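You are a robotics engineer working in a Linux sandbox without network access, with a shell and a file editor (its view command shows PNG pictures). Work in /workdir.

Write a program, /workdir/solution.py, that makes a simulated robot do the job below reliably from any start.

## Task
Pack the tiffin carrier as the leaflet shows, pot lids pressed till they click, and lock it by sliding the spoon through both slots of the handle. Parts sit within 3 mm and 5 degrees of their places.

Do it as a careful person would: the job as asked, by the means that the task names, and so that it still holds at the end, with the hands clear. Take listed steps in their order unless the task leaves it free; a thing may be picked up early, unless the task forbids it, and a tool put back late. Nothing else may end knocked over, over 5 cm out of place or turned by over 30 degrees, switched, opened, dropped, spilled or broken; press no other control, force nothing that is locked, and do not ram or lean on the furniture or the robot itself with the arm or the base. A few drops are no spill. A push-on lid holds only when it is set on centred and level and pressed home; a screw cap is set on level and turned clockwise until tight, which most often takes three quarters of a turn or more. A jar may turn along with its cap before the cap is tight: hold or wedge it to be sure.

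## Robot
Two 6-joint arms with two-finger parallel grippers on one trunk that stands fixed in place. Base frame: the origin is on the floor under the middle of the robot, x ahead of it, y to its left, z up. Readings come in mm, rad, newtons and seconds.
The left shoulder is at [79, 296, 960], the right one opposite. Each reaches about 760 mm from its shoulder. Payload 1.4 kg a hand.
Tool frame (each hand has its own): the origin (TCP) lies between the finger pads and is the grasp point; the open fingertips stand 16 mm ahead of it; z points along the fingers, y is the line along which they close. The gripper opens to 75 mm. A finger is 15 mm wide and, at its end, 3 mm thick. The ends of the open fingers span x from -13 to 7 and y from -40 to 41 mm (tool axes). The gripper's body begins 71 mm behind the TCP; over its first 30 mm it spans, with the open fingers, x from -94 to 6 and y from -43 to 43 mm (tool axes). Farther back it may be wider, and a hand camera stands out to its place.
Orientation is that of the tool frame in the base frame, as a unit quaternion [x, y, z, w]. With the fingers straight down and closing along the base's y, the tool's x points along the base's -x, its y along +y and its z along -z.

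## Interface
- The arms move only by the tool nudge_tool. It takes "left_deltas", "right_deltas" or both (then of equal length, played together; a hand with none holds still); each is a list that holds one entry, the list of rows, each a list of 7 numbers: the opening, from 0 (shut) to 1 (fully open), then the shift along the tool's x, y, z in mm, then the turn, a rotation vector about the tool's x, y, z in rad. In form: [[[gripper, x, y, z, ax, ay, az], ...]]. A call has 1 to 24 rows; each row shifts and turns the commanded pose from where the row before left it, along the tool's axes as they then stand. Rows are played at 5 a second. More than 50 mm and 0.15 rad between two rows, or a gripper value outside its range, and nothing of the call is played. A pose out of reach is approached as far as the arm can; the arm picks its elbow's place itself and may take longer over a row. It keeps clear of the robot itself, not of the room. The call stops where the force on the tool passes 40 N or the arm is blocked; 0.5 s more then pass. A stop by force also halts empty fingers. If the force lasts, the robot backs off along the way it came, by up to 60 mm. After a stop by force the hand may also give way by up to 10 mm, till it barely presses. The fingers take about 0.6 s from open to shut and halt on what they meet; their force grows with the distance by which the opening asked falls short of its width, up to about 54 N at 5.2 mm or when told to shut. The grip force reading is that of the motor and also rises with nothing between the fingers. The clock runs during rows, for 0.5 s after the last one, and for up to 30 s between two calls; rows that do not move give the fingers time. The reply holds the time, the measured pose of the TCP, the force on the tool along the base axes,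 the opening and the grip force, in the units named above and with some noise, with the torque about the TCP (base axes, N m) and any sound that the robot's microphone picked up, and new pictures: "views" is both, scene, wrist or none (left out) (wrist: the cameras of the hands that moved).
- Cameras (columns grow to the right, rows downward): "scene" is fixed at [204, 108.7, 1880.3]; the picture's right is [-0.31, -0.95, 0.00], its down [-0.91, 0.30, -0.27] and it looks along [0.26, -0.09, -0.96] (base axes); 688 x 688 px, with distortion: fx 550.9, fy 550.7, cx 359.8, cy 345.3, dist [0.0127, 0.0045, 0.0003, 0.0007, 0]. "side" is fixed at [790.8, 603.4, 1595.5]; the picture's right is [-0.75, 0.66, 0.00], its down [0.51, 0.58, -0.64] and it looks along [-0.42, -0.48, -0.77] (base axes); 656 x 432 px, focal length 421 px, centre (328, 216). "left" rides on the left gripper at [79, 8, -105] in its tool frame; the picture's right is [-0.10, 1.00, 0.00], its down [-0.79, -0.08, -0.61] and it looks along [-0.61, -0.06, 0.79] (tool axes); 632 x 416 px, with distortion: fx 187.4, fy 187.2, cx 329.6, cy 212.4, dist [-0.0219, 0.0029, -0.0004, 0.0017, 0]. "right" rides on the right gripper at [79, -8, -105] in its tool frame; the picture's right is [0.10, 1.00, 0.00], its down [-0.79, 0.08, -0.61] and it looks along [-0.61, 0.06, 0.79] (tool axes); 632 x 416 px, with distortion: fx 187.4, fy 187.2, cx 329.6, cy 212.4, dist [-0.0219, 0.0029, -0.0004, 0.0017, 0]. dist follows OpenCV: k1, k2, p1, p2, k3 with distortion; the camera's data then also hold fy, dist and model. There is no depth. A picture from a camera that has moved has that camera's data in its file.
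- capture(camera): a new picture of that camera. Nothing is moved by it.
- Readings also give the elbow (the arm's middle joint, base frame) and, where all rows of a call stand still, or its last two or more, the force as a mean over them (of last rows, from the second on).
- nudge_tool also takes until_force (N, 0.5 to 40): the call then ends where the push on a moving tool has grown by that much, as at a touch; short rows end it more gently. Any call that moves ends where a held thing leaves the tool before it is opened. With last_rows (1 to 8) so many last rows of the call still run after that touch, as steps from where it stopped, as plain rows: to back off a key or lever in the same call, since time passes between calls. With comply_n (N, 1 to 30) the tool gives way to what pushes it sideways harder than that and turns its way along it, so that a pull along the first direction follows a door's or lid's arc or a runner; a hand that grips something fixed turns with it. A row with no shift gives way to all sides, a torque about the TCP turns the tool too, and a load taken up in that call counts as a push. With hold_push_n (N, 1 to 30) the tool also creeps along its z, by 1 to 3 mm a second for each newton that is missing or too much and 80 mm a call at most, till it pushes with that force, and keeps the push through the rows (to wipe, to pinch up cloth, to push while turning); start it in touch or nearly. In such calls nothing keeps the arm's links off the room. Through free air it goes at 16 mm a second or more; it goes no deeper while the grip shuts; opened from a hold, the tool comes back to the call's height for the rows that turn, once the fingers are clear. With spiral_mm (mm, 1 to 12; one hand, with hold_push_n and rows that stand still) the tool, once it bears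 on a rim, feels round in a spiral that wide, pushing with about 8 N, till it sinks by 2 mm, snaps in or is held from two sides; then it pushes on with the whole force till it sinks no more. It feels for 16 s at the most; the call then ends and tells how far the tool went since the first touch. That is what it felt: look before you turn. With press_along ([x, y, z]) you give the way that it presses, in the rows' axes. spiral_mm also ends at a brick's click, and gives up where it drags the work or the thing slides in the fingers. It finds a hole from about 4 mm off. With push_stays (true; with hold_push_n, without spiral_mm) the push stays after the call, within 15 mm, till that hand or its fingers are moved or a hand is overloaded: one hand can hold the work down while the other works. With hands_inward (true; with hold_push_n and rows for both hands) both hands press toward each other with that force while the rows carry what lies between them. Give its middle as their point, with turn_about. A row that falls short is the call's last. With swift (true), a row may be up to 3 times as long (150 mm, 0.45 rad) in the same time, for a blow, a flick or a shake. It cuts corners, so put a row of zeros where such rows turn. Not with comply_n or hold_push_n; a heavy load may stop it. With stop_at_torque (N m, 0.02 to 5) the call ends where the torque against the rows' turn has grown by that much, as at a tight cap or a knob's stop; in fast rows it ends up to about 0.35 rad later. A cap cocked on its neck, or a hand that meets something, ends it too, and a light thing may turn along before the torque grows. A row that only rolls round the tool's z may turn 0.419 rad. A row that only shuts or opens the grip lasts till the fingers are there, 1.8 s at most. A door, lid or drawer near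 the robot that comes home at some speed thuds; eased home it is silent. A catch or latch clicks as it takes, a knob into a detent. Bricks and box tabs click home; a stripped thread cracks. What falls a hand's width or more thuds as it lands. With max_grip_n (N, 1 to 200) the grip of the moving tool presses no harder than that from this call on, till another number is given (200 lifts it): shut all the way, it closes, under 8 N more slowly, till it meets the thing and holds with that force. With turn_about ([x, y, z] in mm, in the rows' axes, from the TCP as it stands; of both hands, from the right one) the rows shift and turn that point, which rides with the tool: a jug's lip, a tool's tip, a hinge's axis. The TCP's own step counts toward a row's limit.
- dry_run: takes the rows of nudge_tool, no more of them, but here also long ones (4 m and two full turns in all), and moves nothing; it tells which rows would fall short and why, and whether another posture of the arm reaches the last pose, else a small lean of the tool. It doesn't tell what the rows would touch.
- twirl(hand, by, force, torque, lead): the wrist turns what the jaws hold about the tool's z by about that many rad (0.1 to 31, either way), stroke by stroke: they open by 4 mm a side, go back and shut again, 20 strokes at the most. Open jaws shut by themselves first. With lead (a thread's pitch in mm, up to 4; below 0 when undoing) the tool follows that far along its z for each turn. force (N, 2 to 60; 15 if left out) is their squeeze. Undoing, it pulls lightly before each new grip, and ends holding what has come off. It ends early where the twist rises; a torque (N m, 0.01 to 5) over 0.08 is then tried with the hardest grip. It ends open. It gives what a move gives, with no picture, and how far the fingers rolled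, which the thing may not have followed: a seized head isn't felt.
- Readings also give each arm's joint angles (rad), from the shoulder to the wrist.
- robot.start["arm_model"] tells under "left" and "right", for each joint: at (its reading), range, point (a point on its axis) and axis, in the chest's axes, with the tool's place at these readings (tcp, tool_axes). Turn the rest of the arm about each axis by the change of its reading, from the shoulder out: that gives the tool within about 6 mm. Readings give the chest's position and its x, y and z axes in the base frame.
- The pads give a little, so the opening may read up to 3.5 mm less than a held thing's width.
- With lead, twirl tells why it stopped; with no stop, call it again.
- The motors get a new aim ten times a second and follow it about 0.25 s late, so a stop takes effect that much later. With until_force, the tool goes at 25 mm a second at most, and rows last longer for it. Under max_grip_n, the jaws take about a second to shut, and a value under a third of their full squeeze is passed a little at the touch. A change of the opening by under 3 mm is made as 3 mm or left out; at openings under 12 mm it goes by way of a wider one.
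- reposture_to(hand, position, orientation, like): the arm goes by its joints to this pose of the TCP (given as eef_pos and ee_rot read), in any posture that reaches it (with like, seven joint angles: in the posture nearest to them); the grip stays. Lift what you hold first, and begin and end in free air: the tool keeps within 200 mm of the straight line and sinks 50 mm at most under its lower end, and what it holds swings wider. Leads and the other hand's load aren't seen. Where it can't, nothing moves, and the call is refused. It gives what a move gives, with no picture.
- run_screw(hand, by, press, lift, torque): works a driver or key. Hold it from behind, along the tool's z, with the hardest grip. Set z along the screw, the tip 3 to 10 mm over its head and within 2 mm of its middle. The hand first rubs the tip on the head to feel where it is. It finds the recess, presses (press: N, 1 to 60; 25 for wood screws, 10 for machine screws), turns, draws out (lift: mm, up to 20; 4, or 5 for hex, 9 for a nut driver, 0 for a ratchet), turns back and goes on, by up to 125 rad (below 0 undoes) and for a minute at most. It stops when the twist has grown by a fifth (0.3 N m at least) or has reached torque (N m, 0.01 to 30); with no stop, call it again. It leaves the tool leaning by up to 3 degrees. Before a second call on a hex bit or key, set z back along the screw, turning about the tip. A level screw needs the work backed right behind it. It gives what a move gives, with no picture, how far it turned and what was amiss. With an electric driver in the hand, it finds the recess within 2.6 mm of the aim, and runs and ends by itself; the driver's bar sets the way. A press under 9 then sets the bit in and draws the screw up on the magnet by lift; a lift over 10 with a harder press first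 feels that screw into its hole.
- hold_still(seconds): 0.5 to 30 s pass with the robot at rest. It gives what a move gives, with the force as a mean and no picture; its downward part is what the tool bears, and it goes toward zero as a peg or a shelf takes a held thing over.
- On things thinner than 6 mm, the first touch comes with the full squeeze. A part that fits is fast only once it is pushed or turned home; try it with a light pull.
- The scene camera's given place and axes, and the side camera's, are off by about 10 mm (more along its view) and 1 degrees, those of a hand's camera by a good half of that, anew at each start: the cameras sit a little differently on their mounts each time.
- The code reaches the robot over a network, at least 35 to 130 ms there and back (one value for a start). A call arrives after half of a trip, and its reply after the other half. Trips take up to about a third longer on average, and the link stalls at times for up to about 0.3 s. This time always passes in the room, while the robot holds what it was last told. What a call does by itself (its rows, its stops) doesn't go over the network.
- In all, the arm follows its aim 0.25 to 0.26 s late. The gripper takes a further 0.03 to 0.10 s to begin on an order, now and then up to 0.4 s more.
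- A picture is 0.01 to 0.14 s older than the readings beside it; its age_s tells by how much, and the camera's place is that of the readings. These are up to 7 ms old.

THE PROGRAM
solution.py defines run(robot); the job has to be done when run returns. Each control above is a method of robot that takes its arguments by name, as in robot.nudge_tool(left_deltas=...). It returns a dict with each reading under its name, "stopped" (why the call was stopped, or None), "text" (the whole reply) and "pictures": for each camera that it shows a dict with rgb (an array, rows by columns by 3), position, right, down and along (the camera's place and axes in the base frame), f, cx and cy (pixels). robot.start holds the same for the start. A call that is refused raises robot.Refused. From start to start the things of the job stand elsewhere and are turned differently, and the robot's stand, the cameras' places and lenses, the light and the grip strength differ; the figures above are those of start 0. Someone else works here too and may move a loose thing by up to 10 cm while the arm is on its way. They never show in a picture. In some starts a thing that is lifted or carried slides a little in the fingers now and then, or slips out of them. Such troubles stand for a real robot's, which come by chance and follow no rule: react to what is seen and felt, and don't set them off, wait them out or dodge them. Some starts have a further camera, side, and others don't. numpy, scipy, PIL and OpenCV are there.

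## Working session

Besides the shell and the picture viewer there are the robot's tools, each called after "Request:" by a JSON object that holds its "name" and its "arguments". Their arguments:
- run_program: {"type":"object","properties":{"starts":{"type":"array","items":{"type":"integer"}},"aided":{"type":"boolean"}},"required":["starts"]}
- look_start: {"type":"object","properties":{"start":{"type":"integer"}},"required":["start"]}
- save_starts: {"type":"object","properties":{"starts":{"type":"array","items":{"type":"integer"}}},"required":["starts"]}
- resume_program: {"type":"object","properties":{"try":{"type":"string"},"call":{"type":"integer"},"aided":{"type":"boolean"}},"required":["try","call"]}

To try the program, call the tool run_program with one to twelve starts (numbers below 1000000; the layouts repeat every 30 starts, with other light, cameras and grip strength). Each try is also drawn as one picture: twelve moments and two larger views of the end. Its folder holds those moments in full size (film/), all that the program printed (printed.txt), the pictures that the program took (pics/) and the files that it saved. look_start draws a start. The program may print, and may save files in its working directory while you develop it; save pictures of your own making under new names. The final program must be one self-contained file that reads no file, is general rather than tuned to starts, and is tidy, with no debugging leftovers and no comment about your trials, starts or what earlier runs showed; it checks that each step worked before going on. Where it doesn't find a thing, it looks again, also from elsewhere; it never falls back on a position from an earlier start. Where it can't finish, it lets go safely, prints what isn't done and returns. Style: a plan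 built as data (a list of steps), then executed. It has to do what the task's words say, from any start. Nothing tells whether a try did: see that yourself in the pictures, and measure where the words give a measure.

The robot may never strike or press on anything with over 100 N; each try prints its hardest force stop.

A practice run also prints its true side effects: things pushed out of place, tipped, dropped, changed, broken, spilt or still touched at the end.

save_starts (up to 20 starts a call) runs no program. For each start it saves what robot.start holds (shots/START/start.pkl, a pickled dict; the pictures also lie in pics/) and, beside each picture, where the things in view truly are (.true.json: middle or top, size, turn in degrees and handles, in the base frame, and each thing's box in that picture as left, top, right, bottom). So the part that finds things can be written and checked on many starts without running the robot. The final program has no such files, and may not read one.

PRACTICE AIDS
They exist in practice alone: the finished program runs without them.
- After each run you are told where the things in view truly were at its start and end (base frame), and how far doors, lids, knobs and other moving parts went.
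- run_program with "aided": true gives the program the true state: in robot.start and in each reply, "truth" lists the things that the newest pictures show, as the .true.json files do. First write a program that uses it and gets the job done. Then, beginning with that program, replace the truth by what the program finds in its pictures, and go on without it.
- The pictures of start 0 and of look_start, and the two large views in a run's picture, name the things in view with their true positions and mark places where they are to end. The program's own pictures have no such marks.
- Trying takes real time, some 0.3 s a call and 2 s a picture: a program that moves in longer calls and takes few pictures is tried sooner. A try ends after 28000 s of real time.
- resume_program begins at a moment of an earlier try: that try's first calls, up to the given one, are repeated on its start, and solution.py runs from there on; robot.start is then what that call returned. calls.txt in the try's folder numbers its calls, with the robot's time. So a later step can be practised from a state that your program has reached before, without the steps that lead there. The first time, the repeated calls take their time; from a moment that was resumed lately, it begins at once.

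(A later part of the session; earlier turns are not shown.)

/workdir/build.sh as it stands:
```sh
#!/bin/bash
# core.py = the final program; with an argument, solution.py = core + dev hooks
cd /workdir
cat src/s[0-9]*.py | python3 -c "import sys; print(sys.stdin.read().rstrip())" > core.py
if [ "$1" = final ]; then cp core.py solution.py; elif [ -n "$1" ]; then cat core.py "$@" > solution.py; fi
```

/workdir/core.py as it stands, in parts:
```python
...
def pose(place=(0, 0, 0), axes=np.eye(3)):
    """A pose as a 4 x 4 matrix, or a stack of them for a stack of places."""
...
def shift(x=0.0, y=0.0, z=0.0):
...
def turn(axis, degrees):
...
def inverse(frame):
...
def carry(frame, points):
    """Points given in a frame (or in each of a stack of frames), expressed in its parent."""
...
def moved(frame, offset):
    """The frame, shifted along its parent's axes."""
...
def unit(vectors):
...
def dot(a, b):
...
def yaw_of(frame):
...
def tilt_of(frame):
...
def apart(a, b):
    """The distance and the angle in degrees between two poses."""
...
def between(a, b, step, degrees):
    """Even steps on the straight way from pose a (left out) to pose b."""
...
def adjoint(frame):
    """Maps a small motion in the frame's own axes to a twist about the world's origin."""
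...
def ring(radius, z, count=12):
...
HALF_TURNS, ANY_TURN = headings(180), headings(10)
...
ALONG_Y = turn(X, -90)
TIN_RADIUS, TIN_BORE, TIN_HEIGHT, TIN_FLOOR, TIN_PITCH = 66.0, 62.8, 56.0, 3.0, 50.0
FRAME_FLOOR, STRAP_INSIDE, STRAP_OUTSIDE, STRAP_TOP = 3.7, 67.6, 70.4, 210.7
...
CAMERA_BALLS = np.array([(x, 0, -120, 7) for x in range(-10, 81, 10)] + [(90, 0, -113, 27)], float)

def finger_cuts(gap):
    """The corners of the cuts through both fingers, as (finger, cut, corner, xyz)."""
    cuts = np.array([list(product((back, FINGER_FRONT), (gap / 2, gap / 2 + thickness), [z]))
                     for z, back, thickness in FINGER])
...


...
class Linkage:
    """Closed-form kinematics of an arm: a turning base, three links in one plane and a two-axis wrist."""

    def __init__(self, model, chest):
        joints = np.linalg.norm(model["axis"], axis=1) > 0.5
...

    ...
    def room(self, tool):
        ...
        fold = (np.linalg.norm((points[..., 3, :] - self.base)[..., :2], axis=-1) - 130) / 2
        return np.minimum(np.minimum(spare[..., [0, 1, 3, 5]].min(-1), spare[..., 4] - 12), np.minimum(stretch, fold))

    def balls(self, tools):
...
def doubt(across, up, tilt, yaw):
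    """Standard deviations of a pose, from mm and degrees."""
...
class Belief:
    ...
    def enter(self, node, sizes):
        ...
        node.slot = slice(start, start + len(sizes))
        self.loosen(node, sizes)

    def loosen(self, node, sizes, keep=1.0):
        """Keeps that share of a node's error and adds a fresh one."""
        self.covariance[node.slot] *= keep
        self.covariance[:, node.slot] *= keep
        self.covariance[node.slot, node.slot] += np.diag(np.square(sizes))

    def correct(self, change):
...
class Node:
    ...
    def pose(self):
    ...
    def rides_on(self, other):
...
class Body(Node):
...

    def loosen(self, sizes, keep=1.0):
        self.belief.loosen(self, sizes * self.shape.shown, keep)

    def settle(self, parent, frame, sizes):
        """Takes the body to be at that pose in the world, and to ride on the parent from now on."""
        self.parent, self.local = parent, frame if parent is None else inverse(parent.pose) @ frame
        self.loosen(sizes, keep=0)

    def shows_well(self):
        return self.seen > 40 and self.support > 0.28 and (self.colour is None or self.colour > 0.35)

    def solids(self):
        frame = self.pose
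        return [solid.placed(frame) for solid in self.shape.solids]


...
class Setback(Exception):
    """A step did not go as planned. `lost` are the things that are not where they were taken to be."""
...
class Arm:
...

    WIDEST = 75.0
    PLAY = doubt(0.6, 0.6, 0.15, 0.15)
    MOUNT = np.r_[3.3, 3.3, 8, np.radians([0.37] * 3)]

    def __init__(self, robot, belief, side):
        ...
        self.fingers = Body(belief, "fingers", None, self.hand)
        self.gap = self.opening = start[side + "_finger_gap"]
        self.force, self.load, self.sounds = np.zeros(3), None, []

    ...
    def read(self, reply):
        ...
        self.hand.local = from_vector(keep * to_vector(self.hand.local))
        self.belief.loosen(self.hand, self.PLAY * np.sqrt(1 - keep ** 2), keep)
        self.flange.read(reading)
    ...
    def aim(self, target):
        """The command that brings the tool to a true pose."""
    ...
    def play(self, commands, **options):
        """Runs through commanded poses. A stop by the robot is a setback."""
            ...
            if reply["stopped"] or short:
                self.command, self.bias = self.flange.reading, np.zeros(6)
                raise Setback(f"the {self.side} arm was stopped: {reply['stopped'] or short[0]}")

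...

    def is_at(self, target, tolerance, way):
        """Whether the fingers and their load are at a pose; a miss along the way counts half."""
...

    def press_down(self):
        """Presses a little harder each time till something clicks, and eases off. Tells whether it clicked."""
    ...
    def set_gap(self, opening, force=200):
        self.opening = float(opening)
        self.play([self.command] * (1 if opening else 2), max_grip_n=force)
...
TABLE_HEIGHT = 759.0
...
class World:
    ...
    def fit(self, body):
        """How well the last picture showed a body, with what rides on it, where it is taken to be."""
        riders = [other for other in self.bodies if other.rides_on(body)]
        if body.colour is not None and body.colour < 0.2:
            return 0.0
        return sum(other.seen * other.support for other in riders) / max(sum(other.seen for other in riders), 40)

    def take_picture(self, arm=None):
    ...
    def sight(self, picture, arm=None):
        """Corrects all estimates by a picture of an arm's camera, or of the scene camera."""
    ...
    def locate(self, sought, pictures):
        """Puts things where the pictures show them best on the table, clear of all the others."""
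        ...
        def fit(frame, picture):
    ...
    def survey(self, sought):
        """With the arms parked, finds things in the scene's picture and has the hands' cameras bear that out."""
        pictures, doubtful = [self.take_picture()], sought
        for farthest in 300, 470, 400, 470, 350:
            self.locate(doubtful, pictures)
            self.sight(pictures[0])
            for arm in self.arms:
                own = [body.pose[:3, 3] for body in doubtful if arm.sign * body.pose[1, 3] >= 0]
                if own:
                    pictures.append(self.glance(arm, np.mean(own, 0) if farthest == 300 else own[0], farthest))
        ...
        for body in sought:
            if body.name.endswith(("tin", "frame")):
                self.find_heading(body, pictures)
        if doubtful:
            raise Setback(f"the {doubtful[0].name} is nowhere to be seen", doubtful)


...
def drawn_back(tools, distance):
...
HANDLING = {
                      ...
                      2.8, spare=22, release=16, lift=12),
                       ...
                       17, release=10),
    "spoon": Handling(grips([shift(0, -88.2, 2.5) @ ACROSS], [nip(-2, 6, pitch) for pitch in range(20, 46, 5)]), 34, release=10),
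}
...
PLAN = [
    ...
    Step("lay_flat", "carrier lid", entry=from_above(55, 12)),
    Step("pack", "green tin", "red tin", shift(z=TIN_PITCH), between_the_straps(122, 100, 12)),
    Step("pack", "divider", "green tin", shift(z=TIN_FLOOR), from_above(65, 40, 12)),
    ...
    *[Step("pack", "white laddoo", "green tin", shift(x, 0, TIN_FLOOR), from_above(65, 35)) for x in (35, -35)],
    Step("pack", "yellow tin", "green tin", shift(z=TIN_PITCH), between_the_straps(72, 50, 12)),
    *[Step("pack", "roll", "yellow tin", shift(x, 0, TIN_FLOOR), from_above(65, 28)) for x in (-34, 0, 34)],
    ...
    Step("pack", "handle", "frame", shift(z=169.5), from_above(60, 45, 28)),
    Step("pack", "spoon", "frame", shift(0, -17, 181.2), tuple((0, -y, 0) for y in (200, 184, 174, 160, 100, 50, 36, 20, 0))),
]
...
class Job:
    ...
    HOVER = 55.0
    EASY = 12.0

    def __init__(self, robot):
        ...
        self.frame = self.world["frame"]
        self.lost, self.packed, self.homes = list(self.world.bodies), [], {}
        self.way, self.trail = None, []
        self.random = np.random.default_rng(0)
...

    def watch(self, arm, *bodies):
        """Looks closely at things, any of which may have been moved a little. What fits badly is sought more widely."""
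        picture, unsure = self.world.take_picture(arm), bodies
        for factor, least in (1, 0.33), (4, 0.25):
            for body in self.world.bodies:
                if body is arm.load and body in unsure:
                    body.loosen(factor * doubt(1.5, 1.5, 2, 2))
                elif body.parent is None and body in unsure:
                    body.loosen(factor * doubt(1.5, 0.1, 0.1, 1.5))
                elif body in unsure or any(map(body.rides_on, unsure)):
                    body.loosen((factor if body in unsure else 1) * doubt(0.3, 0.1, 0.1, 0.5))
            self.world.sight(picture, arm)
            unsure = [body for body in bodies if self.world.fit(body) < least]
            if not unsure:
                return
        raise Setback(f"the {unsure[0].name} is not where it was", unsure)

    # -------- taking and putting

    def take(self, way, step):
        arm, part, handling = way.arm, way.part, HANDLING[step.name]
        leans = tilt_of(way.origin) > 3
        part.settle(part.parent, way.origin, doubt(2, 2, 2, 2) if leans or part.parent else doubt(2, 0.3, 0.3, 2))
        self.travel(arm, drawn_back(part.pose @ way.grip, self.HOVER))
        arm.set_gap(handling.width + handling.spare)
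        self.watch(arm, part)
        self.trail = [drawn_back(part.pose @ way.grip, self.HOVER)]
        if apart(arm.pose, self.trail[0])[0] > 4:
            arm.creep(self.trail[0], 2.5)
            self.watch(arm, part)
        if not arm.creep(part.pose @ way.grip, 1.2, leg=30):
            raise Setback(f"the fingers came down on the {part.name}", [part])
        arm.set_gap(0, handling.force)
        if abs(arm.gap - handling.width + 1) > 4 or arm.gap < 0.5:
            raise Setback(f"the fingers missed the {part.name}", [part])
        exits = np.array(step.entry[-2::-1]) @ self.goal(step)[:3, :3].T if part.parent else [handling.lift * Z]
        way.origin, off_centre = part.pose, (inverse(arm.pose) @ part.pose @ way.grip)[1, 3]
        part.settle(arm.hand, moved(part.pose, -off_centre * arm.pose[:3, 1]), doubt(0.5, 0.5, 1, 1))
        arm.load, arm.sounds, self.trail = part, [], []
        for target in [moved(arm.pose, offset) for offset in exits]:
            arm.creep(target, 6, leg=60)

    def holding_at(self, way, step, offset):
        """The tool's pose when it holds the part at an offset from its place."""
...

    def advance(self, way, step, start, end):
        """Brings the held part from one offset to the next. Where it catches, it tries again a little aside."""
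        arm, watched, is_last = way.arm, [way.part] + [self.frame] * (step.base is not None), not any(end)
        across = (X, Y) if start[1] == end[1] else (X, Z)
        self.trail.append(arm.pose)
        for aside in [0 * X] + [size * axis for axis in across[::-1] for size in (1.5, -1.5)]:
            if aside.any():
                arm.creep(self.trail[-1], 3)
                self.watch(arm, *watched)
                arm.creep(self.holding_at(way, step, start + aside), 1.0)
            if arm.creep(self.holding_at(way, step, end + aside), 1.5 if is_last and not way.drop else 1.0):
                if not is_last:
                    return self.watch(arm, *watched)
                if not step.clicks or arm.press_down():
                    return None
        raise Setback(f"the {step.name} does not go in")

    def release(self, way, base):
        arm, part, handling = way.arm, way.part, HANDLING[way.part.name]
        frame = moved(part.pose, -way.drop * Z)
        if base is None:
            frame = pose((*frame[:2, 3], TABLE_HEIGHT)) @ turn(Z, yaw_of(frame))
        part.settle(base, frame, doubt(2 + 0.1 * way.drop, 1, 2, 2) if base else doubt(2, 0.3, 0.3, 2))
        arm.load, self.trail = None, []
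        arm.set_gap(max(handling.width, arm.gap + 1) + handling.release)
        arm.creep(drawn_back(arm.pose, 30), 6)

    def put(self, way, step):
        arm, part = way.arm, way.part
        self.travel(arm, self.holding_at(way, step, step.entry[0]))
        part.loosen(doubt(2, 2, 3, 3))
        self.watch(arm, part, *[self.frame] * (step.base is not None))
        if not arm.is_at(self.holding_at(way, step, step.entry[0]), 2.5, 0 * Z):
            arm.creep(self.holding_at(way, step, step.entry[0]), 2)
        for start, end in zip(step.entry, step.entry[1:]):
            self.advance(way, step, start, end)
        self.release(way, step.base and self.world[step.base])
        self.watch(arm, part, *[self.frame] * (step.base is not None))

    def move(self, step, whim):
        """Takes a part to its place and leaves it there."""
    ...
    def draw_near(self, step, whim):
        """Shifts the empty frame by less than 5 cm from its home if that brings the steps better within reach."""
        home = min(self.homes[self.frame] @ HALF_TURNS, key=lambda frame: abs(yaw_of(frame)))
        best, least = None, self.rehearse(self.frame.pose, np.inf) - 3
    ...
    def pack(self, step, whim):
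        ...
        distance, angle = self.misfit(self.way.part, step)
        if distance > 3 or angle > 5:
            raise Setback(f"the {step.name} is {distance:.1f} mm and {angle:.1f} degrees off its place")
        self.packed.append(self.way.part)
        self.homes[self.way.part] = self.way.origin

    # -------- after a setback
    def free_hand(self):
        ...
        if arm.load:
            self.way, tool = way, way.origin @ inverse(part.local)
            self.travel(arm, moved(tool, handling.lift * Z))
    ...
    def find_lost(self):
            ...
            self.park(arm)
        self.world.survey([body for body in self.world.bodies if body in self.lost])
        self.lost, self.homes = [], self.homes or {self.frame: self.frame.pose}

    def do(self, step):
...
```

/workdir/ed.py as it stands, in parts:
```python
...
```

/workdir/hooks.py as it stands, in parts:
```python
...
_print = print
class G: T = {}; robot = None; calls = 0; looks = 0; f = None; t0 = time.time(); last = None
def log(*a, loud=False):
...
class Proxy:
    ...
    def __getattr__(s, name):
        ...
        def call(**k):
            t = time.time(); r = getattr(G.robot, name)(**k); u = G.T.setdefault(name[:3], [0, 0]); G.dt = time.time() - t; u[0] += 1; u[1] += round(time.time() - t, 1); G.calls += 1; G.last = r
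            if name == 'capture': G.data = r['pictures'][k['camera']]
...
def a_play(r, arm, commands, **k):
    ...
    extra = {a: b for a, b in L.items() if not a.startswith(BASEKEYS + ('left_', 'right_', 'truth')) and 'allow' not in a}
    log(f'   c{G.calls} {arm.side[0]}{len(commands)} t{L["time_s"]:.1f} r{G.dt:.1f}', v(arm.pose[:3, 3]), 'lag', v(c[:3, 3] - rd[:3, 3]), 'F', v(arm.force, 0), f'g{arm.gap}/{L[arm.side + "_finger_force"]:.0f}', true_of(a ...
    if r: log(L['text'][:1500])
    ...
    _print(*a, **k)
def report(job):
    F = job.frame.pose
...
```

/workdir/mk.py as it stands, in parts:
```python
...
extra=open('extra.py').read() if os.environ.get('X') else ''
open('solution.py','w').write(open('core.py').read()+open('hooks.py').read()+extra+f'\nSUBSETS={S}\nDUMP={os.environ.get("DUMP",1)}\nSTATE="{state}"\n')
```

```bash
cd /workdir && export OMP_NUM_THREADS=1 && PYTHONPATH=. python3 - <<'E'
from ed import *
sub('2','66.0, 62.8, 56.0, 3.0, 50.0','66.0, 62.8, 56.0, 3.4, 50.0')
# ---- the robot's own body
sub('4','''        return np.minimum(np.minimum(spare[..., [0, 1, 3, 5]].min(-1), spare[..., 4] - 12), np.minimum(stretch, fold))
''','''        return np.min([spare[..., [0, 1, 3, 5]].min(-1), spare[..., 4] - 12, stretch, fold, self.off_mount(tool) / 2], axis=0)

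    def off_mount(self, tool):
        """How far the gripper stays from the plate that carries the arms, and from the arm's own shoulder."""
        places = carry(tool, EXTREMITIES[:, :3]) - self.base
        beyond = places[..., ::2] - self.PLATE_EDGE
        plate = np.linalg.norm(np.maximum(beyond, 0), axis=-1) + np.minimum(beyond.max(-1), 0)
        return (np.minimum(plate, np.linalg.norm(places[..., :2], axis=-1) - 62) - EXTREMITIES[:, 3]).min(-1)
''')
sub('4','''    def __init__(self, model, chest):''','''    PLATE_EDGE = 112, -66

    def __init__(self, model, chest):''')
sub('2','''

def finger_cuts(gap):''','''EXTREMITIES = np.r_[CAMERA_BALLS[-1:], [(-84, -35, -75, 14), (-84, 35, -75, 14), (0, 0, 0, 25)]]


def finger_cuts(gap):''')
# ---- belief
sub('5','''    def loosen(self, node, sizes, keep=1.0):
        """Keeps that share of a node's error and adds a fresh one."""
        self.covariance[node.slot] *= keep
        self.covariance[:, node.slot] *= keep
        self.covariance[node.slot, node.slot] += np.diag(np.square(sizes))
''','''    def loosen(self, node, motions, keep=1.0):
        """Keeps that share of a node's error and adds a fresh one, made of the motions in a matrix's columns."""
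        self.covariance[node.slot] *= keep
        self.covariance[:, node.slot] *= keep
        self.covariance[node.slot, node.slot] += motions @ motions.T
''')
sub('5','self.loosen(node, sizes)','self.loosen(node, np.diag(sizes))')
sub('5','''    def loosen(self, sizes, keep=1.0):
        self.belief.loosen(self, sizes * self.shape.shown, keep)
''','''    def loosen(self, sizes, keep=1.0):
        self.belief.loosen(self, np.diag(sizes * self.shape.shown), keep)

    def may_have_moved(self, factor):
        """Allows for what can happen to the body between two looks, times a factor."""
        if self.parent is None:
            self.loosen(factor * doubt(1.5, 0.1, 0.1, 1.5))
        elif isinstance(self.parent, Body):
            self.loosen(factor * doubt(0.3, 0.1, 0.1, 0.2))
        elif self.shape.globes:
            self.belief.loosen(self, factor * adjoint(inverse(self.local))[:, :3] * [0.7, 0.2, 0.7])
        else:
            in_the_jaws = adjoint(inverse(self.local)) * np.r_[1, 0.4, 1, np.radians([1, 2, 1])]
            self.belief.loosen(self, factor * self.shape.shown[:, None] * in_the_jaws)
''')
sub('5','''    def solids(self):
        frame = self.pose''','''    def is_missing(self):
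        """Whether the last picture had a good view of the body's place and showed nothing of it there."""
        return self.seen > 110 and self.support < 0.15 and (self.colour is None or self.colour < 0.3)

    def solids(self):
        frame = self.pose''')
sub('7','self.belief.loosen(self.hand, self.PLAY * np.sqrt(1 - keep ** 2), keep)','self.belief.loosen(self.hand, np.diag(self.PLAY) * np.sqrt(1 - keep ** 2), keep)')
sub('7','''                self.command, self.bias = self.flange.reading, np.zeros(6)
''','''                self.command = self.aim(self.pose)
''')
cut('7','    def is_at(self','    def press_down','''    def error(self, target, way=0 * Z):
        """How far the fingers and their load are from a pose; a miss along the way counts half."""
        points = np.r_[ring(25, 0), carry(self.load.local, self.load.shape.points[::8])] if self.load else ring(25, 0)
        misses = carry(target, points) - carry(self.pose, points)
        return np.sqrt(np.mean(dot(misses, misses) - 0.75 * (misses @ way) ** 2))

    def is_blocked(self, way):
        return (self.command - self.flange.reading)[:3, 3] @ way > 4 and -self.force @ way > 7

    def creep(self, target, tolerance, leg=50, give=np.inf):
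        """Moves straight to a pose and corrects what friction leaves. Tells whether it got there.

        It eases off where the force rises, or where something holds the hand back by more than `give`.
        """
        way = unit(self.miss(target)[:3]) * (np.linalg.norm(self.miss(target)[:3]) > 3)
        points, bias = list(between(self.pose, target, leg, 20)), self.bias.copy()
        for k, point in enumerate(points + [target] * 3):
            self.play(between(self.command, self.aim(point), 14, 4))
            if self.is_blocked(way) or np.linalg.norm((self.bias - bias + self.miss(point))[:3]) > give:
                error, self.bias = self.error(target), bias
                self.play(between(self.command, self.aim(self.pose), 14, 4))
                return error < self.NEAR
            self.bias += 0.7 * self.miss(point)
            if k >= len(points) - 1 and self.error(target, way) < tolerance:
                return True
        return self.error(target) < self.NEAR

''')
sub('7','    WIDEST = 75.0\n','    WIDEST, NEAR = 75.0, 3.5\n')
sub('7','self.gap = self.opening = start[side + "_finger_gap"]','self.gap, self.opening = start[side + "_finger_gap"], self.WIDEST')
sub('7','self.opening = float(opening)','self.opening = float(min(opening, self.WIDEST))')
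sub('7','''        if body.colour is not None and body.colour < 0.2:
            return 0.0
''','')
E
./build.sh; cat > thr.py <<'E'
# true and false fits of watched bodies
from off import *
print=core._print
run=sys.argv[1]; rng=np.random.default_rng(0)
L=[l for l in open(rdir(run)+'/log.txt') if l.startswith('  LOOK') and 'scene' not in l]
seenc=set(); N=[]
for l in L:
    c=l.split()[2]
    if c not in seenc: seenc.add(c); N.append(int(l.split()[1]))
N=[n for n in N if n<=int(sys.argv[2])]
for n in N[::int(sys.argv[3])]:
    w,arm,p,_=look(run,n,False)
    near=min([b for b in w.bodies if b is not arm.load and b.name!='leaflet'],key=lambda b:np.linalg.norm(b.pose[:2,3]-arm.pose[:2,3]))
    while near.parent is not None: near=near.parent
    if arm.load: near=w['frame']
    if np.linalg.norm(near.pose[:2,3]-arm.pose[:2,3])>330 or arm.pose[2,3]>1000 and not arm.load: continue
    w.sight(p,arm); t=w.fit(near); s=near.seen; tl=w.fit(arm.load) if arm.load else -1
    miss=[f'{b.name}:{b.seen:.0f}:{b.support:.2f}' for b in w.bodies if b.parent is None and b.is_missing() and b.name!='leaflet']
    w,arm,p,_=look(run,n,False); b=[x for x in w.bodies if x.name==near.name and np.linalg.norm(x.pose[:3,3]-near.pose[:3,3])<25]
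    if not b: continue
    b=b[0]; a=rng.uniform(0,360); d=rng.uniform(30,60); b.local=moved(b.local,d*turn(Z,a)[:3,0]); f=[]; P=b.pose
    for k in 1,3,8:
        b.may_have_moved(k); w.sight(p,arm); f.append(w.fit(b))
    print(n,near.name,'seen %.0f true %.2f load %.2f fg %.2f'%(s,t,tl,arm.fingers.support),'false',np.round(f,2).tolist(),'%.0f'%np.linalg.norm(b.pose[:3,3]-near.pose[:3,3]),'c',b.colour and round(float(b.colour),1),miss)
E
(python3 thr.py 018_start0 158 4 > v/t0.txt & python3 thr.py 018_start2 84 3 > v/t2.txt; wait; python3 thr.py 018_start5 52 2 > v/t5.txt); cat v/t0.txt v/t2.txt v/t5.txt | cut -c1-170
```

```text
11 frame seen 984 true 0.40 load 0.55 fg 0.31 false [0.05, 0.14, 0.28] 5 c None []
17 pot seen 300 true 0.49 load -1.00 fg 0.38 false [0.02, 0.09, 0.5] 0 c 0.2 []
44 pot seen 302 true 0.35 load -1.00 fg 0.56 false [0.06, 0.05, 0.22] 58 c 0.0 []
49 frame seen 671 true 0.34 load 0.43 fg 0.59 false [0.07, 0.03, 0.1] 51 c None []
55 frame seen 618 true 0.38 load 0.55 fg 0.00 false [0.28, 0.3, 0.3] 60 c None []
60 frame seen 488 true 0.32 load 0.38 fg 0.53 false [0.04, 0.1, 0.14] 30 c None []
73 frame seen 612 true 0.39 load 0.42 fg 0.59 false [0.09, 0.09, 0.17] 31 c None []
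77 frame seen 591 true 0.39 load 0.48 fg 0.57 false [0.08, 0.13, 0.14] 34 c None []
82 frame seen 601 true 0.36 load 0.37 fg 0.58 false [0.05, 0.05, 0.11] 46 c None []
86 frame seen 604 true 0.39 load 0.45 fg 0.59 false [0.07, 0.07, 0.13] 42 c None []
91 frame seen 625 true 0.33 load 0.40 fg 0.57 false [0.14, 0.14, 0.16] 7 c None []
96 frame seen 558 true 0.40 load 0.46 fg 0.57 false [0.08, 0.14, 0.24] 3 c None []
101 pot lid seen 234 true 0.56 load -1.00 fg 0.32 false [0.03, 0.05, 0.57] 0 c 1.0 []
105 frame seen 661 true 0.33 load 0.44 fg 0.48 false [0.05, 0.06, 0.09] 58 c None []
116 frame seen 599 true 0.36 load 0.44 fg 0.50 false [0.06, 0.06, 0.16] 50 c None []
121 frame seen 695 true 0.35 load 0.45 fg 0.50 false [0.07, 0.08, 0.2] 4 c None []
126 frame seen 809 true 0.35 load 0.37 fg 0.58 false [0.08, 0.08, 0.16] 51 c None []
130 frame seen 661 true 0.35 load 0.41 fg 0.53 false [0.06, 0.12, 0.06] 39 c None []
135 frame seen 923 true 0.37 load 0.41 fg 0.60 false [0.08, 0.08, 0.06] 53 c None []
139 frame seen 694 true 0.34 load 0.45 fg 0.53 false [0.07, 0.08, 0.13] 40 c None []
144 pot lid seen 234 true 0.54 load -1.00 fg 0.41 false [0.0, 0.06, 0.54] 0 c 1.0 []
148 frame seen 686 true 0.35 load 0.45 fg 0.54 false [0.07, 0.07, 0.1] 40 c None []
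152 carrier lid seen 496 true 0.51 load -1.00 fg 0.56 false [0.05, 0.03, 0.01] 56 c 0.0 []
157 green tin seen 1188 true 0.42 load -1.00 fg 0.56 false [0.05, 0.07, 0.13] 48 c None []
5 frame seen 207 true 0.37 load 0.50 fg 0.56 false [0.02, 0.05, 0.2] 39 c None []
8 frame seen 720 true 0.42 load 0.46 fg 0.57 false [0.18, 0.34, 0.43] 0 c None []
11 green tin seen 1088 true 0.42 load -1.00 fg 0.61 false [0.04, 0.06, 0.06] 75 c None []
14 frame seen 316 true 0.47 load 0.50 fg 0.54 false [0.04, 0.11, 0.29] 3 c None []
17 divider seen 490 true 0.48 load -1.00 fg 0.41 false [0.05, 0.01, 0.01] 58 c None []
20 frame seen 312 true 0.44 load 0.67 fg 0.50 false [0.19, 0.24, 0.25] 16 c None []
23 orange laddoo seen 144 true 0.41 load -1.00 fg 0.62 false [0.02, 0.03, 0.42] 0 c 1.0 []
28 orange laddoo seen 144 true 0.38 load -1.00 fg 0.53 false [0.04, 0.1, 0.52] 69 c 0.0 []
33 orange laddoo seen 144 true 0.39 load -1.00 fg 0.51 false [0.01, 0.06, 0.08] 47 c 0.9 []
46 frame seen 694 true 0.42 load 0.52 fg 0.56 false [0.07, 0.09, 0.18] 40 c None []
49 orange laddoo seen 126 true 0.55 load -1.00 fg 0.64 false [0.02, 0.08, 0.56] 0 c 0.4 []
67 frame seen 364 true 0.40 load 0.53 fg 0.37 false [0.04, 0.06, 0.2] 6 c None []
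72 frame seen 371 true 0.38 load 0.48 fg 0.38 false [0.04, 0.11, 0.37] 0 c None []
81 frame seen 794 true 0.46 load 0.47 fg 0.62 false [0.05, 0.06, 0.06] 84 c None []
9 frame seen 845 true 0.53 load -1.00 fg 0.64 false [0.12, 0.17, 0.18] 39 c None []
11 red tin seen 1519 true 0.51 load -1.00 fg 0.59 false [0.12, 0.11, 0.25] 5 c None []
13 frame seen 1015 true 0.45 load 0.58 fg 0.61 false [0.03, 0.04, 0.5] 2 c None []
15 frame seen 709 true 0.36 load 0.55 fg 0.50 false [0.02, 0.04, 0.05] 52 c None []
17 green tin seen 1400 true 0.46 load -1.00 fg 0.63 false [0.03, 0.05, 0.06] 52 c None ['yellow tin:1322:0.07']
19 frame seen 446 true 0.48 load 0.54 fg 0.53 false [0.1, 0.48, 0.48] 1 c None []
21 frame seen 445 true 0.38 load 0.49 fg 0.59 false [0.06, 0.1, 0.17] 28 c None []
23 yellow tin seen 1348 true 0.04 load -1.00 fg 0.43 false [0.06, 0.1, 0.04] 35 c None ['yellow tin:1348:0.04']
27 yellow tin seen 1409 true 0.47 load -1.00 fg 0.55 false [0.11, 0.12, 0.13] 45 c None []
29 frame seen 306 true 0.45 load 0.50 fg 0.53 false [0.14, 0.13, 0.22] 8 c None []
31 frame seen 501 true 0.48 load 0.51 fg 0.55 false [0.06, 0.49, 0.49] 0 c None []
33 carrier lid seen 522 true 0.51 load -1.00 fg 0.63 false [0.03, 0.04, 0.39] 2 c 1.0 []
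35 frame seen 594 true 0.43 load 0.50 fg 0.56 false [0.05, 0.1, 0.2] 7 c None []
37 spoon seen 301 true 0.50 load -1.00 fg 0.46 false [0.02, 0.18, 0.19] 65 c None []
39 frame seen 621 true 0.44 load 0.42 fg 0.49 false [0.03, 0.05, 0.1] 51 c None []
43 frame seen 98 true 0.36 load 0.54 fg 0.54 false [0.12, 0.15, 0.22] 8 c None []
45 frame seen 12 true 0.39 load 0.58 fg 0.56 false [0.08, 0.08, 0.32] 4 c None []
48 frame seen 182 true 0.38 load 0.53 fg 0.55 false [0.08, 0.06, 0.37] 1 c None []
50 frame seen 200 true 0.37 load 0.42 fg 0.54 false [0.06, 0.07, 0.37] 0 c None []
52 pot lid seen 177 true 0.58 load -1.00 fg 0.50 false [0.07, 0.14, 0.58] 0 c 1.0 []
```

```bash
cd /workdir && export OMP_NUM_THREADS=1 && python3 ov2.py 1.0 2 018_start5:43 018_start5:45 018_start5:49 018_start5:52
```

```text
(no output)
```

View /workdir/v/m0.png

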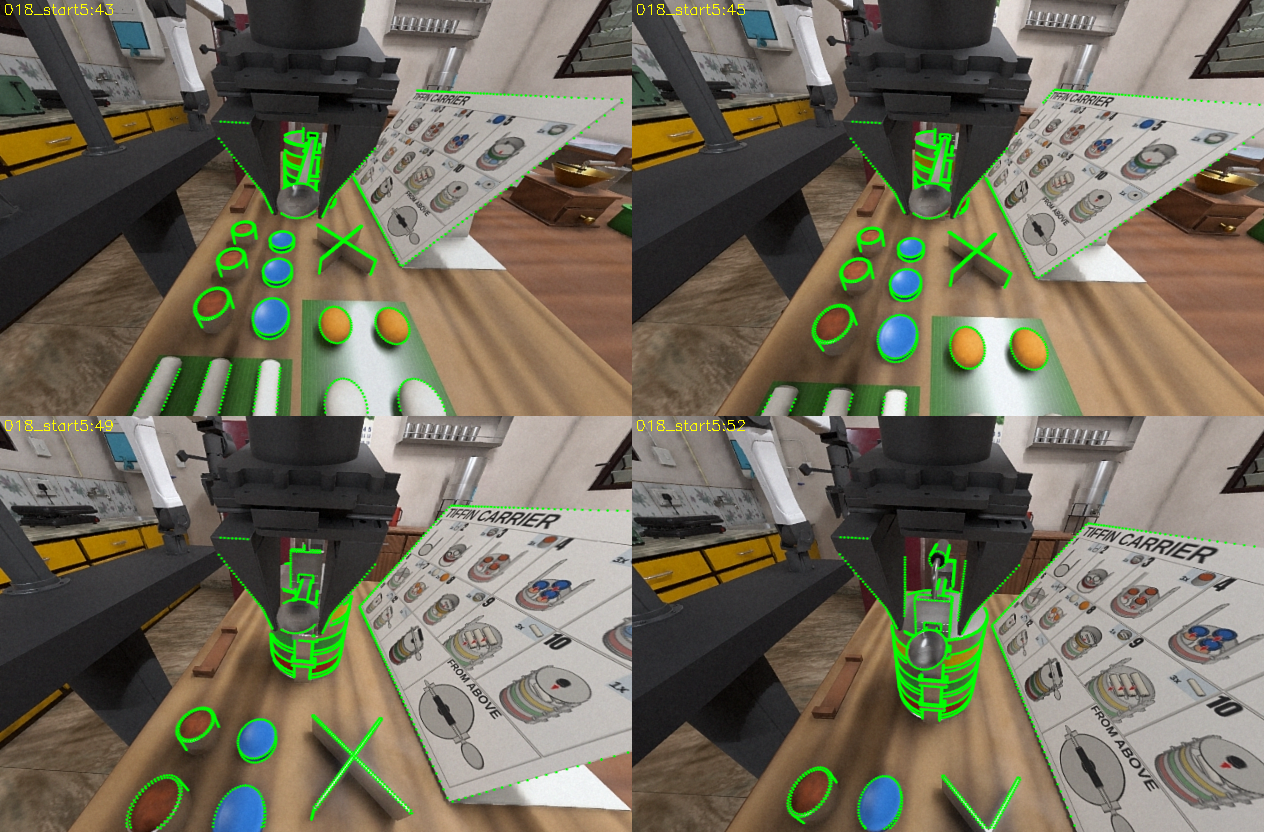

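```bash
cd /workdir && export OMP_NUM_THREADS=1 && PYTHONPATH=. python3 - <<'E'
from ed import *
sub('5','self.loosen(factor * doubt(1.5, 0.1, 0.1, 1.5))','self.loosen(min(factor, max(3, self.shape.radius / 5)) * doubt(1.5, 0.1, 0.1, 1.5))')
sub('9','for pitch in range(20, 46, 5)]), 34','for pitch in range(30, 46, 5)]), 34')
sub('9','"green tin", "red tin", shift(z=TIN_PITCH)','"green tin", "frame", shift(z=FRAME_FLOOR + TIN_PITCH)')
sub('9','"yellow tin", "green tin", shift(z=TIN_PITCH)','"yellow tin", "frame", shift(z=FRAME_FLOOR + 2 * TIN_PITCH)')
sub('9','shift(0, -17, 181.2)','shift(0, -16.3, 181.2)')
sub('9','''        self.lost, self.packed, self.homes = list(self.world.bodies), [], {}
''','''        self.lost, self.packed, self.homes, self.frame_home = list(self.world.bodies), [], {}, None
''')
cut('9','    def watch(self','    def holding_at','''    def watch(self, arm, *bodies):
        """Looks closely at things, any of which may have shifted a little. What fits badly is sought more widely.

        Other things that have plainly left their places are noted as lost.
        """
        world, picture, unsure, firsts = self.world, self.world.take_picture(arm), bodies, {}
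        others = [body for body in world.bodies if body.parent is None and body.shape.radius and body not in (*bodies, *self.lost)]
        for factor in 1, 3, 8, 2:
            for body in unsure:
                body.may_have_moved(factor)
            world.sight(picture, arm)
            firsts = firsts or {body: world.fit(body) for body in bodies}
            if factor == 3:
                self.lost += [body for body in others if body in unsure and body.is_missing()]
            unsure = [body for body in bodies if world.fit(body) < (0.3 if factor == 1 else 0.3 - (firsts[body] > 0.2))]
            unsure += [body for body in others if factor == 1 and body.is_missing()]
            if not unsure:
                return
        gone = [body for body in unsure if world.fit(body) < 0.25]
        if gone:
            raise Setback(f"the {gone[0].name} is not where it was", gone)

    def around(self, step):
        """The things that a step's part goes into."""
        return {self.frame, self.world[step.base]} if step.base else set()

    # -------- taking and putting

    def take(self, way, step):
        arm, part, handling = way.arm, way.part, HANDLING[step.name]
        leans = tilt_of(way.origin) > 3
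        part.settle(part.parent, way.origin, doubt(2, 2, 2, 2) if leans or part.parent else doubt(2, 0.3, 0.3, 2))
        self.travel(arm, drawn_back(part.pose @ way.grip, self.HOVER))
        arm.set_gap(handling.width + handling.spare)
        self.watch(arm, part)
        if self.lost:
            raise Setback(f"the {self.lost[0].name} has been moved")
        self.trail = [drawn_back(part.pose @ way.grip, self.HOVER)]
        if apart(arm.pose, self.trail[0])[0] > 4:
            arm.creep(self.trail[0], 2.5)
            self.watch(arm, part)
        if not arm.creep(part.pose @ way.grip, 1.2, leg=30, give=self.GIVE):
            raise Setback(f"the fingers came down on the {part.name}", [part])
        arm.set_gap(0, handling.force)
        if abs(arm.gap - handling.width + 1) > 4 or arm.gap < 0.5:
            raise Setback(f"the fingers missed the {part.name}", [part])
        if part.parent is None:
            self.homes[part], exits = part.pose, [handling.lift * Z]
        else:
            exits = np.array(step.entry[-2::-1]) @ self.goal(step)[:3, :3].T
        off_centre = (inverse(arm.pose) @ part.pose @ way.grip)[1, 3]
        part.settle(arm.hand, moved(part.pose, -off_centre * arm.pose[:3, 1]), doubt(0.5, 0.5, 1, 1))
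        arm.load, arm.sounds, self.trail = part, [], []
        for target in [moved(arm.pose, offset) for offset in exits]:
            arm.creep(target, 6, leg=60)

''')
cut('9','    def advance(self','    def move(self','''    def advance(self, way, step, start, end):
        """Brings the held part from one offset to the next. Where it catches, it tries again a little aside."""
        arm, is_last = way.arm, not any(end)
        across = (X, Y) if start[1] == end[1] else (X, Z)
        self.trail.append(arm.pose)
        for aside in [0 * X] + [size * axis for axis in across[::-1] for size in (1.5, -1.5)]:
            if aside.any():
                arm.creep(self.trail[-1], 3)
                self.watch(arm, way.part, *self.around(step))
                arm.creep(self.holding_at(way, step, start + aside), 1.0)
            if arm.creep(self.holding_at(way, step, end + aside), 1.5 if is_last and not way.drop else 1.0, give=self.GIVE):
                if not is_last:
                    return self.watch(arm, way.part, *self.around(step))
                if not step.clicks or arm.press_down():
                    return None
        raise Setback(f"the {step.name} does not go in")

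    def release(self, way, base):
        arm, part, handling = way.arm, way.part, HANDLING[way.part.name]
        frame = moved(part.pose, -way.drop * Z)
        if base is None:
            frame = pose((*frame[:2, 3], TABLE_HEIGHT)) @ turn(Z, yaw_of(frame))
        rests = base is None or way.drop
        part.settle(base, frame, doubt(2, 0.3, 0.3, 2) if rests else doubt(1.5, 1.5, 1.5, 1.5))
        arm.load, self.trail = None, []
        arm.set_gap(max(handling.width, arm.gap + 1) + handling.release)
        arm.creep(drawn_back(arm.pose, 30), 6)

    def put(self, way, step):
        arm, part = way.arm, way.part
        self.travel(arm, self.holding_at(way, step, step.entry[0]))
        part.may_have_moved(2)
        self.watch(arm, part, *self.around(step))
        if arm.error(self.holding_at(way, step, step.entry[0])) > 2.5:
            arm.creep(self.holding_at(way, step, step.entry[0]), 2)
        for start, end in zip(step.entry, step.entry[1:]):
            self.advance(way, step, start, end)
        self.release(way, step.base and self.world[step.base])
        self.watch(arm, part, *self.around(step))

''')
sub('9','    EASY = 12.0\n','    GIVE = 8.0\n    EASY = 12.0\n')
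sub('9','home = min(self.homes[self.frame] @ HALF_TURNS','home = min(self.frame_home @ HALF_TURNS')
sub('9','''        if distance > 3 or angle > 5:
            raise Setback(f"the {step.name} is {distance:.1f} mm and {angle:.1f} degrees off its place")
        self.packed.append(self.way.part)
        self.homes[self.way.part] = self.way.origin
''','''        if (distance > 3 or angle > 5) and not self.way.drop:
            raise Setback(f"the {step.name} is {distance:.1f} mm and {angle:.1f} degrees off its place")
        self.packed.append(self.way.part)
''')
sub('9','self.way, tool = way, way.origin @ inverse(part.local)','self.way, tool = way, self.homes[part] @ inverse(part.local)')
sub('9','''        self.world.survey([body for body in self.world.bodies if body in self.lost])
        self.lost, self.homes = [], self.homes or {self.frame: self.frame.pose}
''','''        self.world.survey([body for body in self.world.bodies if body in self.lost and body.parent is None])
        self.lost = []
        if self.frame_home is None:
            self.frame_home = self.frame.pose
''')
sub('7','''        if doubtful:
            raise Setback(f"the {doubtful[0].name} is nowhere to be seen", doubtful)
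''','')
sub('7','''        for farthest in 300, 470, 400, 470, 350:
''','''        for farthest in (300, 470, 400, 470, 350) if sought else ():
''')
# hooks
cut('hooks.py','def report(job)',None,'''def tpose(t): return pose(t['centre']) @ turn(Z, t['yaw'])
def report(job, step):
    F = job.frame.pose; txt = ''
    log('  FRAME', v(six(F)), *[f'| {b.name} {v(six(inverse(F) @ b.pose))} {true_of(b)}' for b in job.packed][-2:])
    truth = G.last.get('truth') or ()
    if step.action != 'pack' or not job.packed or not truth: return
    b = job.packed[-1]; ref = [t for t in truth if t['name'] == ('red tin' if step.name.startswith('pot') or step.name == 'green tin' else 'green tin')]
    mine = [t for t in truth if t['name'] == TN.get(b.name, b.name)]
    if mine and ref:
        t = min(mine, key=lambda t: np.linalg.norm(t['centre'] - b.pose[:3, 3])); R = pose(ref[0]['centre']) @ turn(Z, (ref[0]['yaw'] + 180) % 180 - 90)
        log('  TRUE', b.name, v(carry(inverse(R), t['centre'])), 'yaw %.0f tilt %.0f' % ((t['yaw'] - yaw_of(R)) % 180 - 90, t['tilt']), 'basetilt', ref[0]['tilt'], 'est', v(six(inverse(job.goal(step)) @ b.pose)), 'goal', v(step.place[:3, 3]))
class Abort(Exception): pass
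def run(robot):
    G.robot = robot; G.f = open('log.txt', 'w'); first = 0
    key = round(robot.start['left_eef_pos'][0] + robot.start['right_eef_pos'][1], 1); steps = SUBSETS.get(key, SUBSETS[None])
    log('BEGIN', time.time(), key, steps)
    try:
        if STATE: job, first, G.calls, G.looks = pickle.loads(zlib.decompress(base64.b64decode(STATE)))
        else: job = Job(Proxy())
        G.limit = G.calls + 150 + 32 * len([k for k in steps if k >= first])
        for k in [k for k in steps if k >= first]:
            open(f'S{k:02d}.bin', 'wb').write(zlib.compress(pickle.dumps((job, k, G.calls, G.looks))))
            log(f'STEP {k} {PLAN[k].name} call {G.calls} real {time.time() - G.t0:.0f} cpu {time.process_time():.0f}', {a: (b[0], round(b[1])) for a, b in G.T.items()})
            ok = job.do(PLAN[k]); report(job, PLAN[k])
            if not ok:
                log('FAILED', k, PLAN[k].name, loud=True); break
        open(f'S{k + 1:02d}.bin', 'wb').write(zlib.compress(pickle.dumps((job, k + 1, G.calls, G.looks))))
        job.finish(); log('DONE call', G.calls, loud=True)
    except Exception:
        log(traceback.format_exc()[-1500:]); print(traceback.format_exc().splitlines()[-1])
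    log('END', G.calls, round(time.time() - G.t0), round(time.process_time()), G.T, (G.last or {}).get('time_s'), time.time())
''')
sub('hooks.py','''            t = time.time(); r = getattr''','''            if G.calls > G.limit: raise Abort('too many calls')
            t = time.time(); r = getattr''')
sub('hooks.py','last = None','last = None; limit = 9999')
sub('hooks.py',"'lag', v(c[:3, 3] - rd[:3, 3]),","'lag', v(c[:3, 3] - rd[:3, 3]), '%.1f' % apart(c, rd)[1],")
E
sed -i 's/lag \\\[(.\*?)\\\] F/lag \\[(.*?)\\] [\\d.]* ?F/' lagstat.py; ./build.sh && sed -n 1,30p sc3.py
```

```text
# offline: rehearsal and dry plan with routes on saved worlds
from sc import *
import time
G.f=sys.stdout; print=core._print
def detail(job,step,way):
    H=HANDLING[step.name]; a=way.arm; T=way.origin@way.grip; P=moved(job.goal(step)@way.put_turn@way.grip,way.drop*Z); w=job.world
    c=lambda T,g,wo:clearance(a,T[None],g,w.solids(wo))[0]
    return f'{step.name[:7]} {a.side[0]} c{way.cost:.0f} d{way.drop} {describe(T)} r{a.room(T[None])[0]:.0f} c{c(T,H.width+H.spare,None):.0f} > {describe(P)} r{a.room(P[None])[0]:.0f} c{c(P,H.width+H.release,way.part):.1f}'
def jump(arm,T): arm.flange.read(arm.flange.reading_for(T))
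def trav(w,arm,T):
    try: r=route(arm,T,w.solids(arm.load)); s=str([round(float(c)) for _,c in r])
    except Setback as e: s='NOWAY'
    jump(arm,T); return s
def move(job,step,whim):
    w=job.world; job.way=way=job.choose(step); arm,part=way.arm,way.part; H=HANDLING[step.name]; txt=detail(job,step,way)
    for a in w.arms:
        if a is not arm: txt+=' park'*(trav(w,a,a.parking())=='NOWAY')
    part.local=way.origin; T=part.pose@way.grip; r1=trav(w,arm,drawn_back(T,55)); jump(arm,T); part.settle(arm.hand,part.pose,np.zeros(6)); arm.load=part; arm.gap=H.width; jump(arm,moved(T,H.lift*Z))
    r2=trav(w,arm,job.holding_at(way,step,step.entry[0])); P=job.holding_at(way,step,(0,0,0))
    part.settle(step.base and w[step.base],job.goal(step)@way.put_turn,np.zeros(6)); arm.load=None; arm.gap=H.width+H.release; jump(arm,drawn_back(P,30))
    if VERB or way.cost-.5*way.drop>14 or 'NOWAY' in r1+r2 or 'park' in txt or step.base is None: print('  ',txt,r1,r2)
Job.move=move; VERB=os.environ.get('V')
if __name__=="__main__":
  for st in map(int,sys.argv[1:]):
    job,w=load(st); job.homes={job.frame:job.frame.pose}; print('START',st,v(job.frame.pose[:2,3],0))
    for step in PLAN:
        try: getattr(job,step.action)(step,0)
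        except Setback as e: print('  ',e); p=job.candidates(step)[0]; p.settle(w[step.base],job.goal(step),np.zeros(6)); job.packed.append(p)
```

```bash
cd /workdir && export OMP_NUM_THREADS=1 && PYTHONPATH=. python3 - <<'E'
from ed import *
cut('9','    def watch(self','    def around','''    def watch(self, arm, *bodies):
        """Looks closely at things, any of which may have shifted a little. What fits badly is sought more widely.

        Other things that have plainly left their places are noted as lost.
        """
        world, picture = self.world, self.world.take_picture(arm)

        def seek(things, factor):
            for body in things:
                body.may_have_moved(factor)
            if things:
                world.sight(picture, arm)

        def worse_than(least, things):
            return [body for body in things if world.fit(body) < least]

        seek(bodies, 1)
        gone = worse_than(0.2, bodies)
        missing = [body for body in world.bodies if body.is_missing() and body not in (*bodies, *self.lost)]
        seek(worse_than(0.3, bodies) + missing, 3)
        self.lost += [body for body in missing if body.is_missing()]
        for factor in 8, 2:
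            seek(worse_than(0.3, gone), factor)
        for body in worse_than(0.25, gone):
            raise Setback(f"the {body.name} is not where it was", worse_than(0.25, gone))

''')
sub('9','return {self.frame, self.world[step.base]} if step.base else set()','return [body for body in self.world.bodies if step.base and self.world[step.base].rides_on(body)]')
sub('5','''        """Whether the last picture had a good view of the body's place and showed nothing of it there."""
        return self.seen > 110 and self.support < 0.15 and (self.colour is None or self.colour < 0.3)
''','''        """Whether the last picture had a good view of a loose body's place and showed nothing of it there."""
        is_loose = self.parent is None and self.shape.radius > 0
        return is_loose and self.seen > 110 and self.support < 0.15 and (self.colour is None or self.colour < 0.3)
''')
sub('7','''        pictures, doubtful = [self.take_picture()], sought
        for farthest in (300, 470, 400, 470, 350) if sought else ():
            self.locate(doubtful, pictures)
''','''        pictures, doubtful = [self.take_picture()], sought
        laden = {body.parent for body in self.bodies}
        for farthest in (300, 470, 400, 470, 350) if sought else ():
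            for body in laden.intersection(doubtful):
                body.loosen(doubt(15, 0.3, 0.3, 8))
            self.locate([body for body in doubtful if body not in laden], pictures)
''')
sub('7','if body.name.endswith(("tin", "frame")):','if body.name.endswith(("tin", "frame")) and body not in laden:')
sub('sc3.py','job.homes={job.frame:job.frame.pose}','job.frame_home=job.frame.pose; job.homes={}')
sub('sc3.py','part.local=way.origin;','part.local=job.homes[part]=way.origin;')
E
./build.sh; df -h . | tail -1; du -sh runs; (python3 sc3.py 0 3 4 > v/t0.txt 2>&1 & python3 sc3.py 13 18 22 > v/t2.txt 2>&1; wait); cat v/t0.txt v/t2.txt | grep -v "laddoo\|orange\|white" | cut -c1-150
```

```text
/dev/vda        252G  3.2G   79G   4% /
1.5G	runs
START 0 [523 108]
 REHEARSE [522.7 108.1 759.1 0.1 0.2 0.9] 248.2 cpu 5
 REHEARSE [486.7 108.1 759.1 0.1 0.2 -11.1] 5.4 cpu 11
 REHEARSE [490.0 85.2 759.1 0.1 0.2 -11.1] 0.5 cpu 17
   frame l c1 d0 h1 p60 r0 r59 c11 > h-11 p60 r0 r69 c25.0 [25] [19]
   carrier l c6 d0 h-41 p34 r19 r64 c2 > h30 p45 r0 r44 c22.5 [25] [24, 23, 25]
START 3 [606 59]
 REHEARSE [606.4 59.0 759.2 0.2 -0.1 1.1] 413.7 cpu 29
 REHEARSE [570.4 59.0 759.2 0.2 -0.0 -10.9] 125.0 cpu 32
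 REHEARSE [573.6 36.1 759.2 0.2 -0.0 -10.9] 33.4 cpu 35
 REHEARSE [573.6 82.0 759.2 0.2 -0.0 -10.9] 64.1 cpu 36
 REHEARSE [592.7 21.4 759.2 0.2 -0.0 -10.9] 64.1 cpu 37
 REHEARSE [592.7 96.6 759.2 0.2 -0.0 -10.9] 33.6 cpu 38
   frame l c1 d0 h1 p60 r0 r56 c11 > h-11 p60 r0 r66 c25.0 [25] [20]
   pot r c26 d4 h40 p35 r0 r54 c6 > h29 p35 r0 r11 c-1.3 [13, 24] [18, 10, 0]
   pot lid r c15 d0 h20 p35 r0 r72 c6 > h9 p35 r0 r7 c0.4 [9, 25] [22, 25, 4]
   carrier l c6 d0 h-51 p35 r19 r57 c2 > h20 p45 r0 r63 c22.6 [25] [21, 21]
   roll r c33 d8 h-89 p40 r-20 r24 c-4 > h79 p40 r-20 r19 c3.0 [15, 25] [13, 17]
START 4 [541 -87]
 REHEARSE [541.0 -86.9 759.1 0.0 0.1 2.0] 88.0 cpu 50
 REHEARSE [505.0 -86.9 759.1 -0.0 0.1 -10.0] 0.0 cpu 55
   frame r c1 d0 h2 p50 r0 r62 c11 > h-10 p50 r-0 r49 c25.0 [25] [25]
START 13 [582 -93]
 REHEARSE [582.1 -92.5 759.1 -0.1 -0.0 -0.1] 164.4 cpu 3
 REHEARSE [546.1 -92.5 759.1 -0.1 -0.0 -12.1] 15.9 cpu 6
 REHEARSE [549.3 -115.5 759.1 -0.1 -0.0 -12.1] 89.6 cpu 10
 REHEARSE [549.3 -69.6 759.1 -0.1 -0.0 -12.1] 0.0 cpu 13
   frame r c1 d0 h-0 p60 r-0 r60 c11 > h-12 p60 r-0 r43 c25.0 [25] [20]
   carrier l c6 d0 h-32 p37 r21 r47 c2 > h10 p45 r0 r60 c22.4 [10] [21, 21]
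START 18 [475 -58]
 REHEARSE [474.9 -57.9 759.0 -0.2 0.0 -0.1] 88.0 cpu 25
 REHEARSE [438.9 -57.9 759.0 -0.2 -0.0 -12.1] 0.0 cpu 31
   frame r c1 d0 h-0 p40 r-0 r58 c11 > h-12 p40 r-0 r49 c25.0 [25] [25]
   carrier l c6 d0 h-53 p32 r17 r71 c2 > h-50 p45 r0 r37 c22.5 [25] [22, 21]
START 22 [473 32]
 REHEARSE [472.7 31.6 759.0 0.1 0.2 -0.0] 0.0 cpu 48
```

```bash
cd /workdir && export OMP_NUM_THREADS=1
python3 mk.py "0-21"
```

```text
(no output)
```

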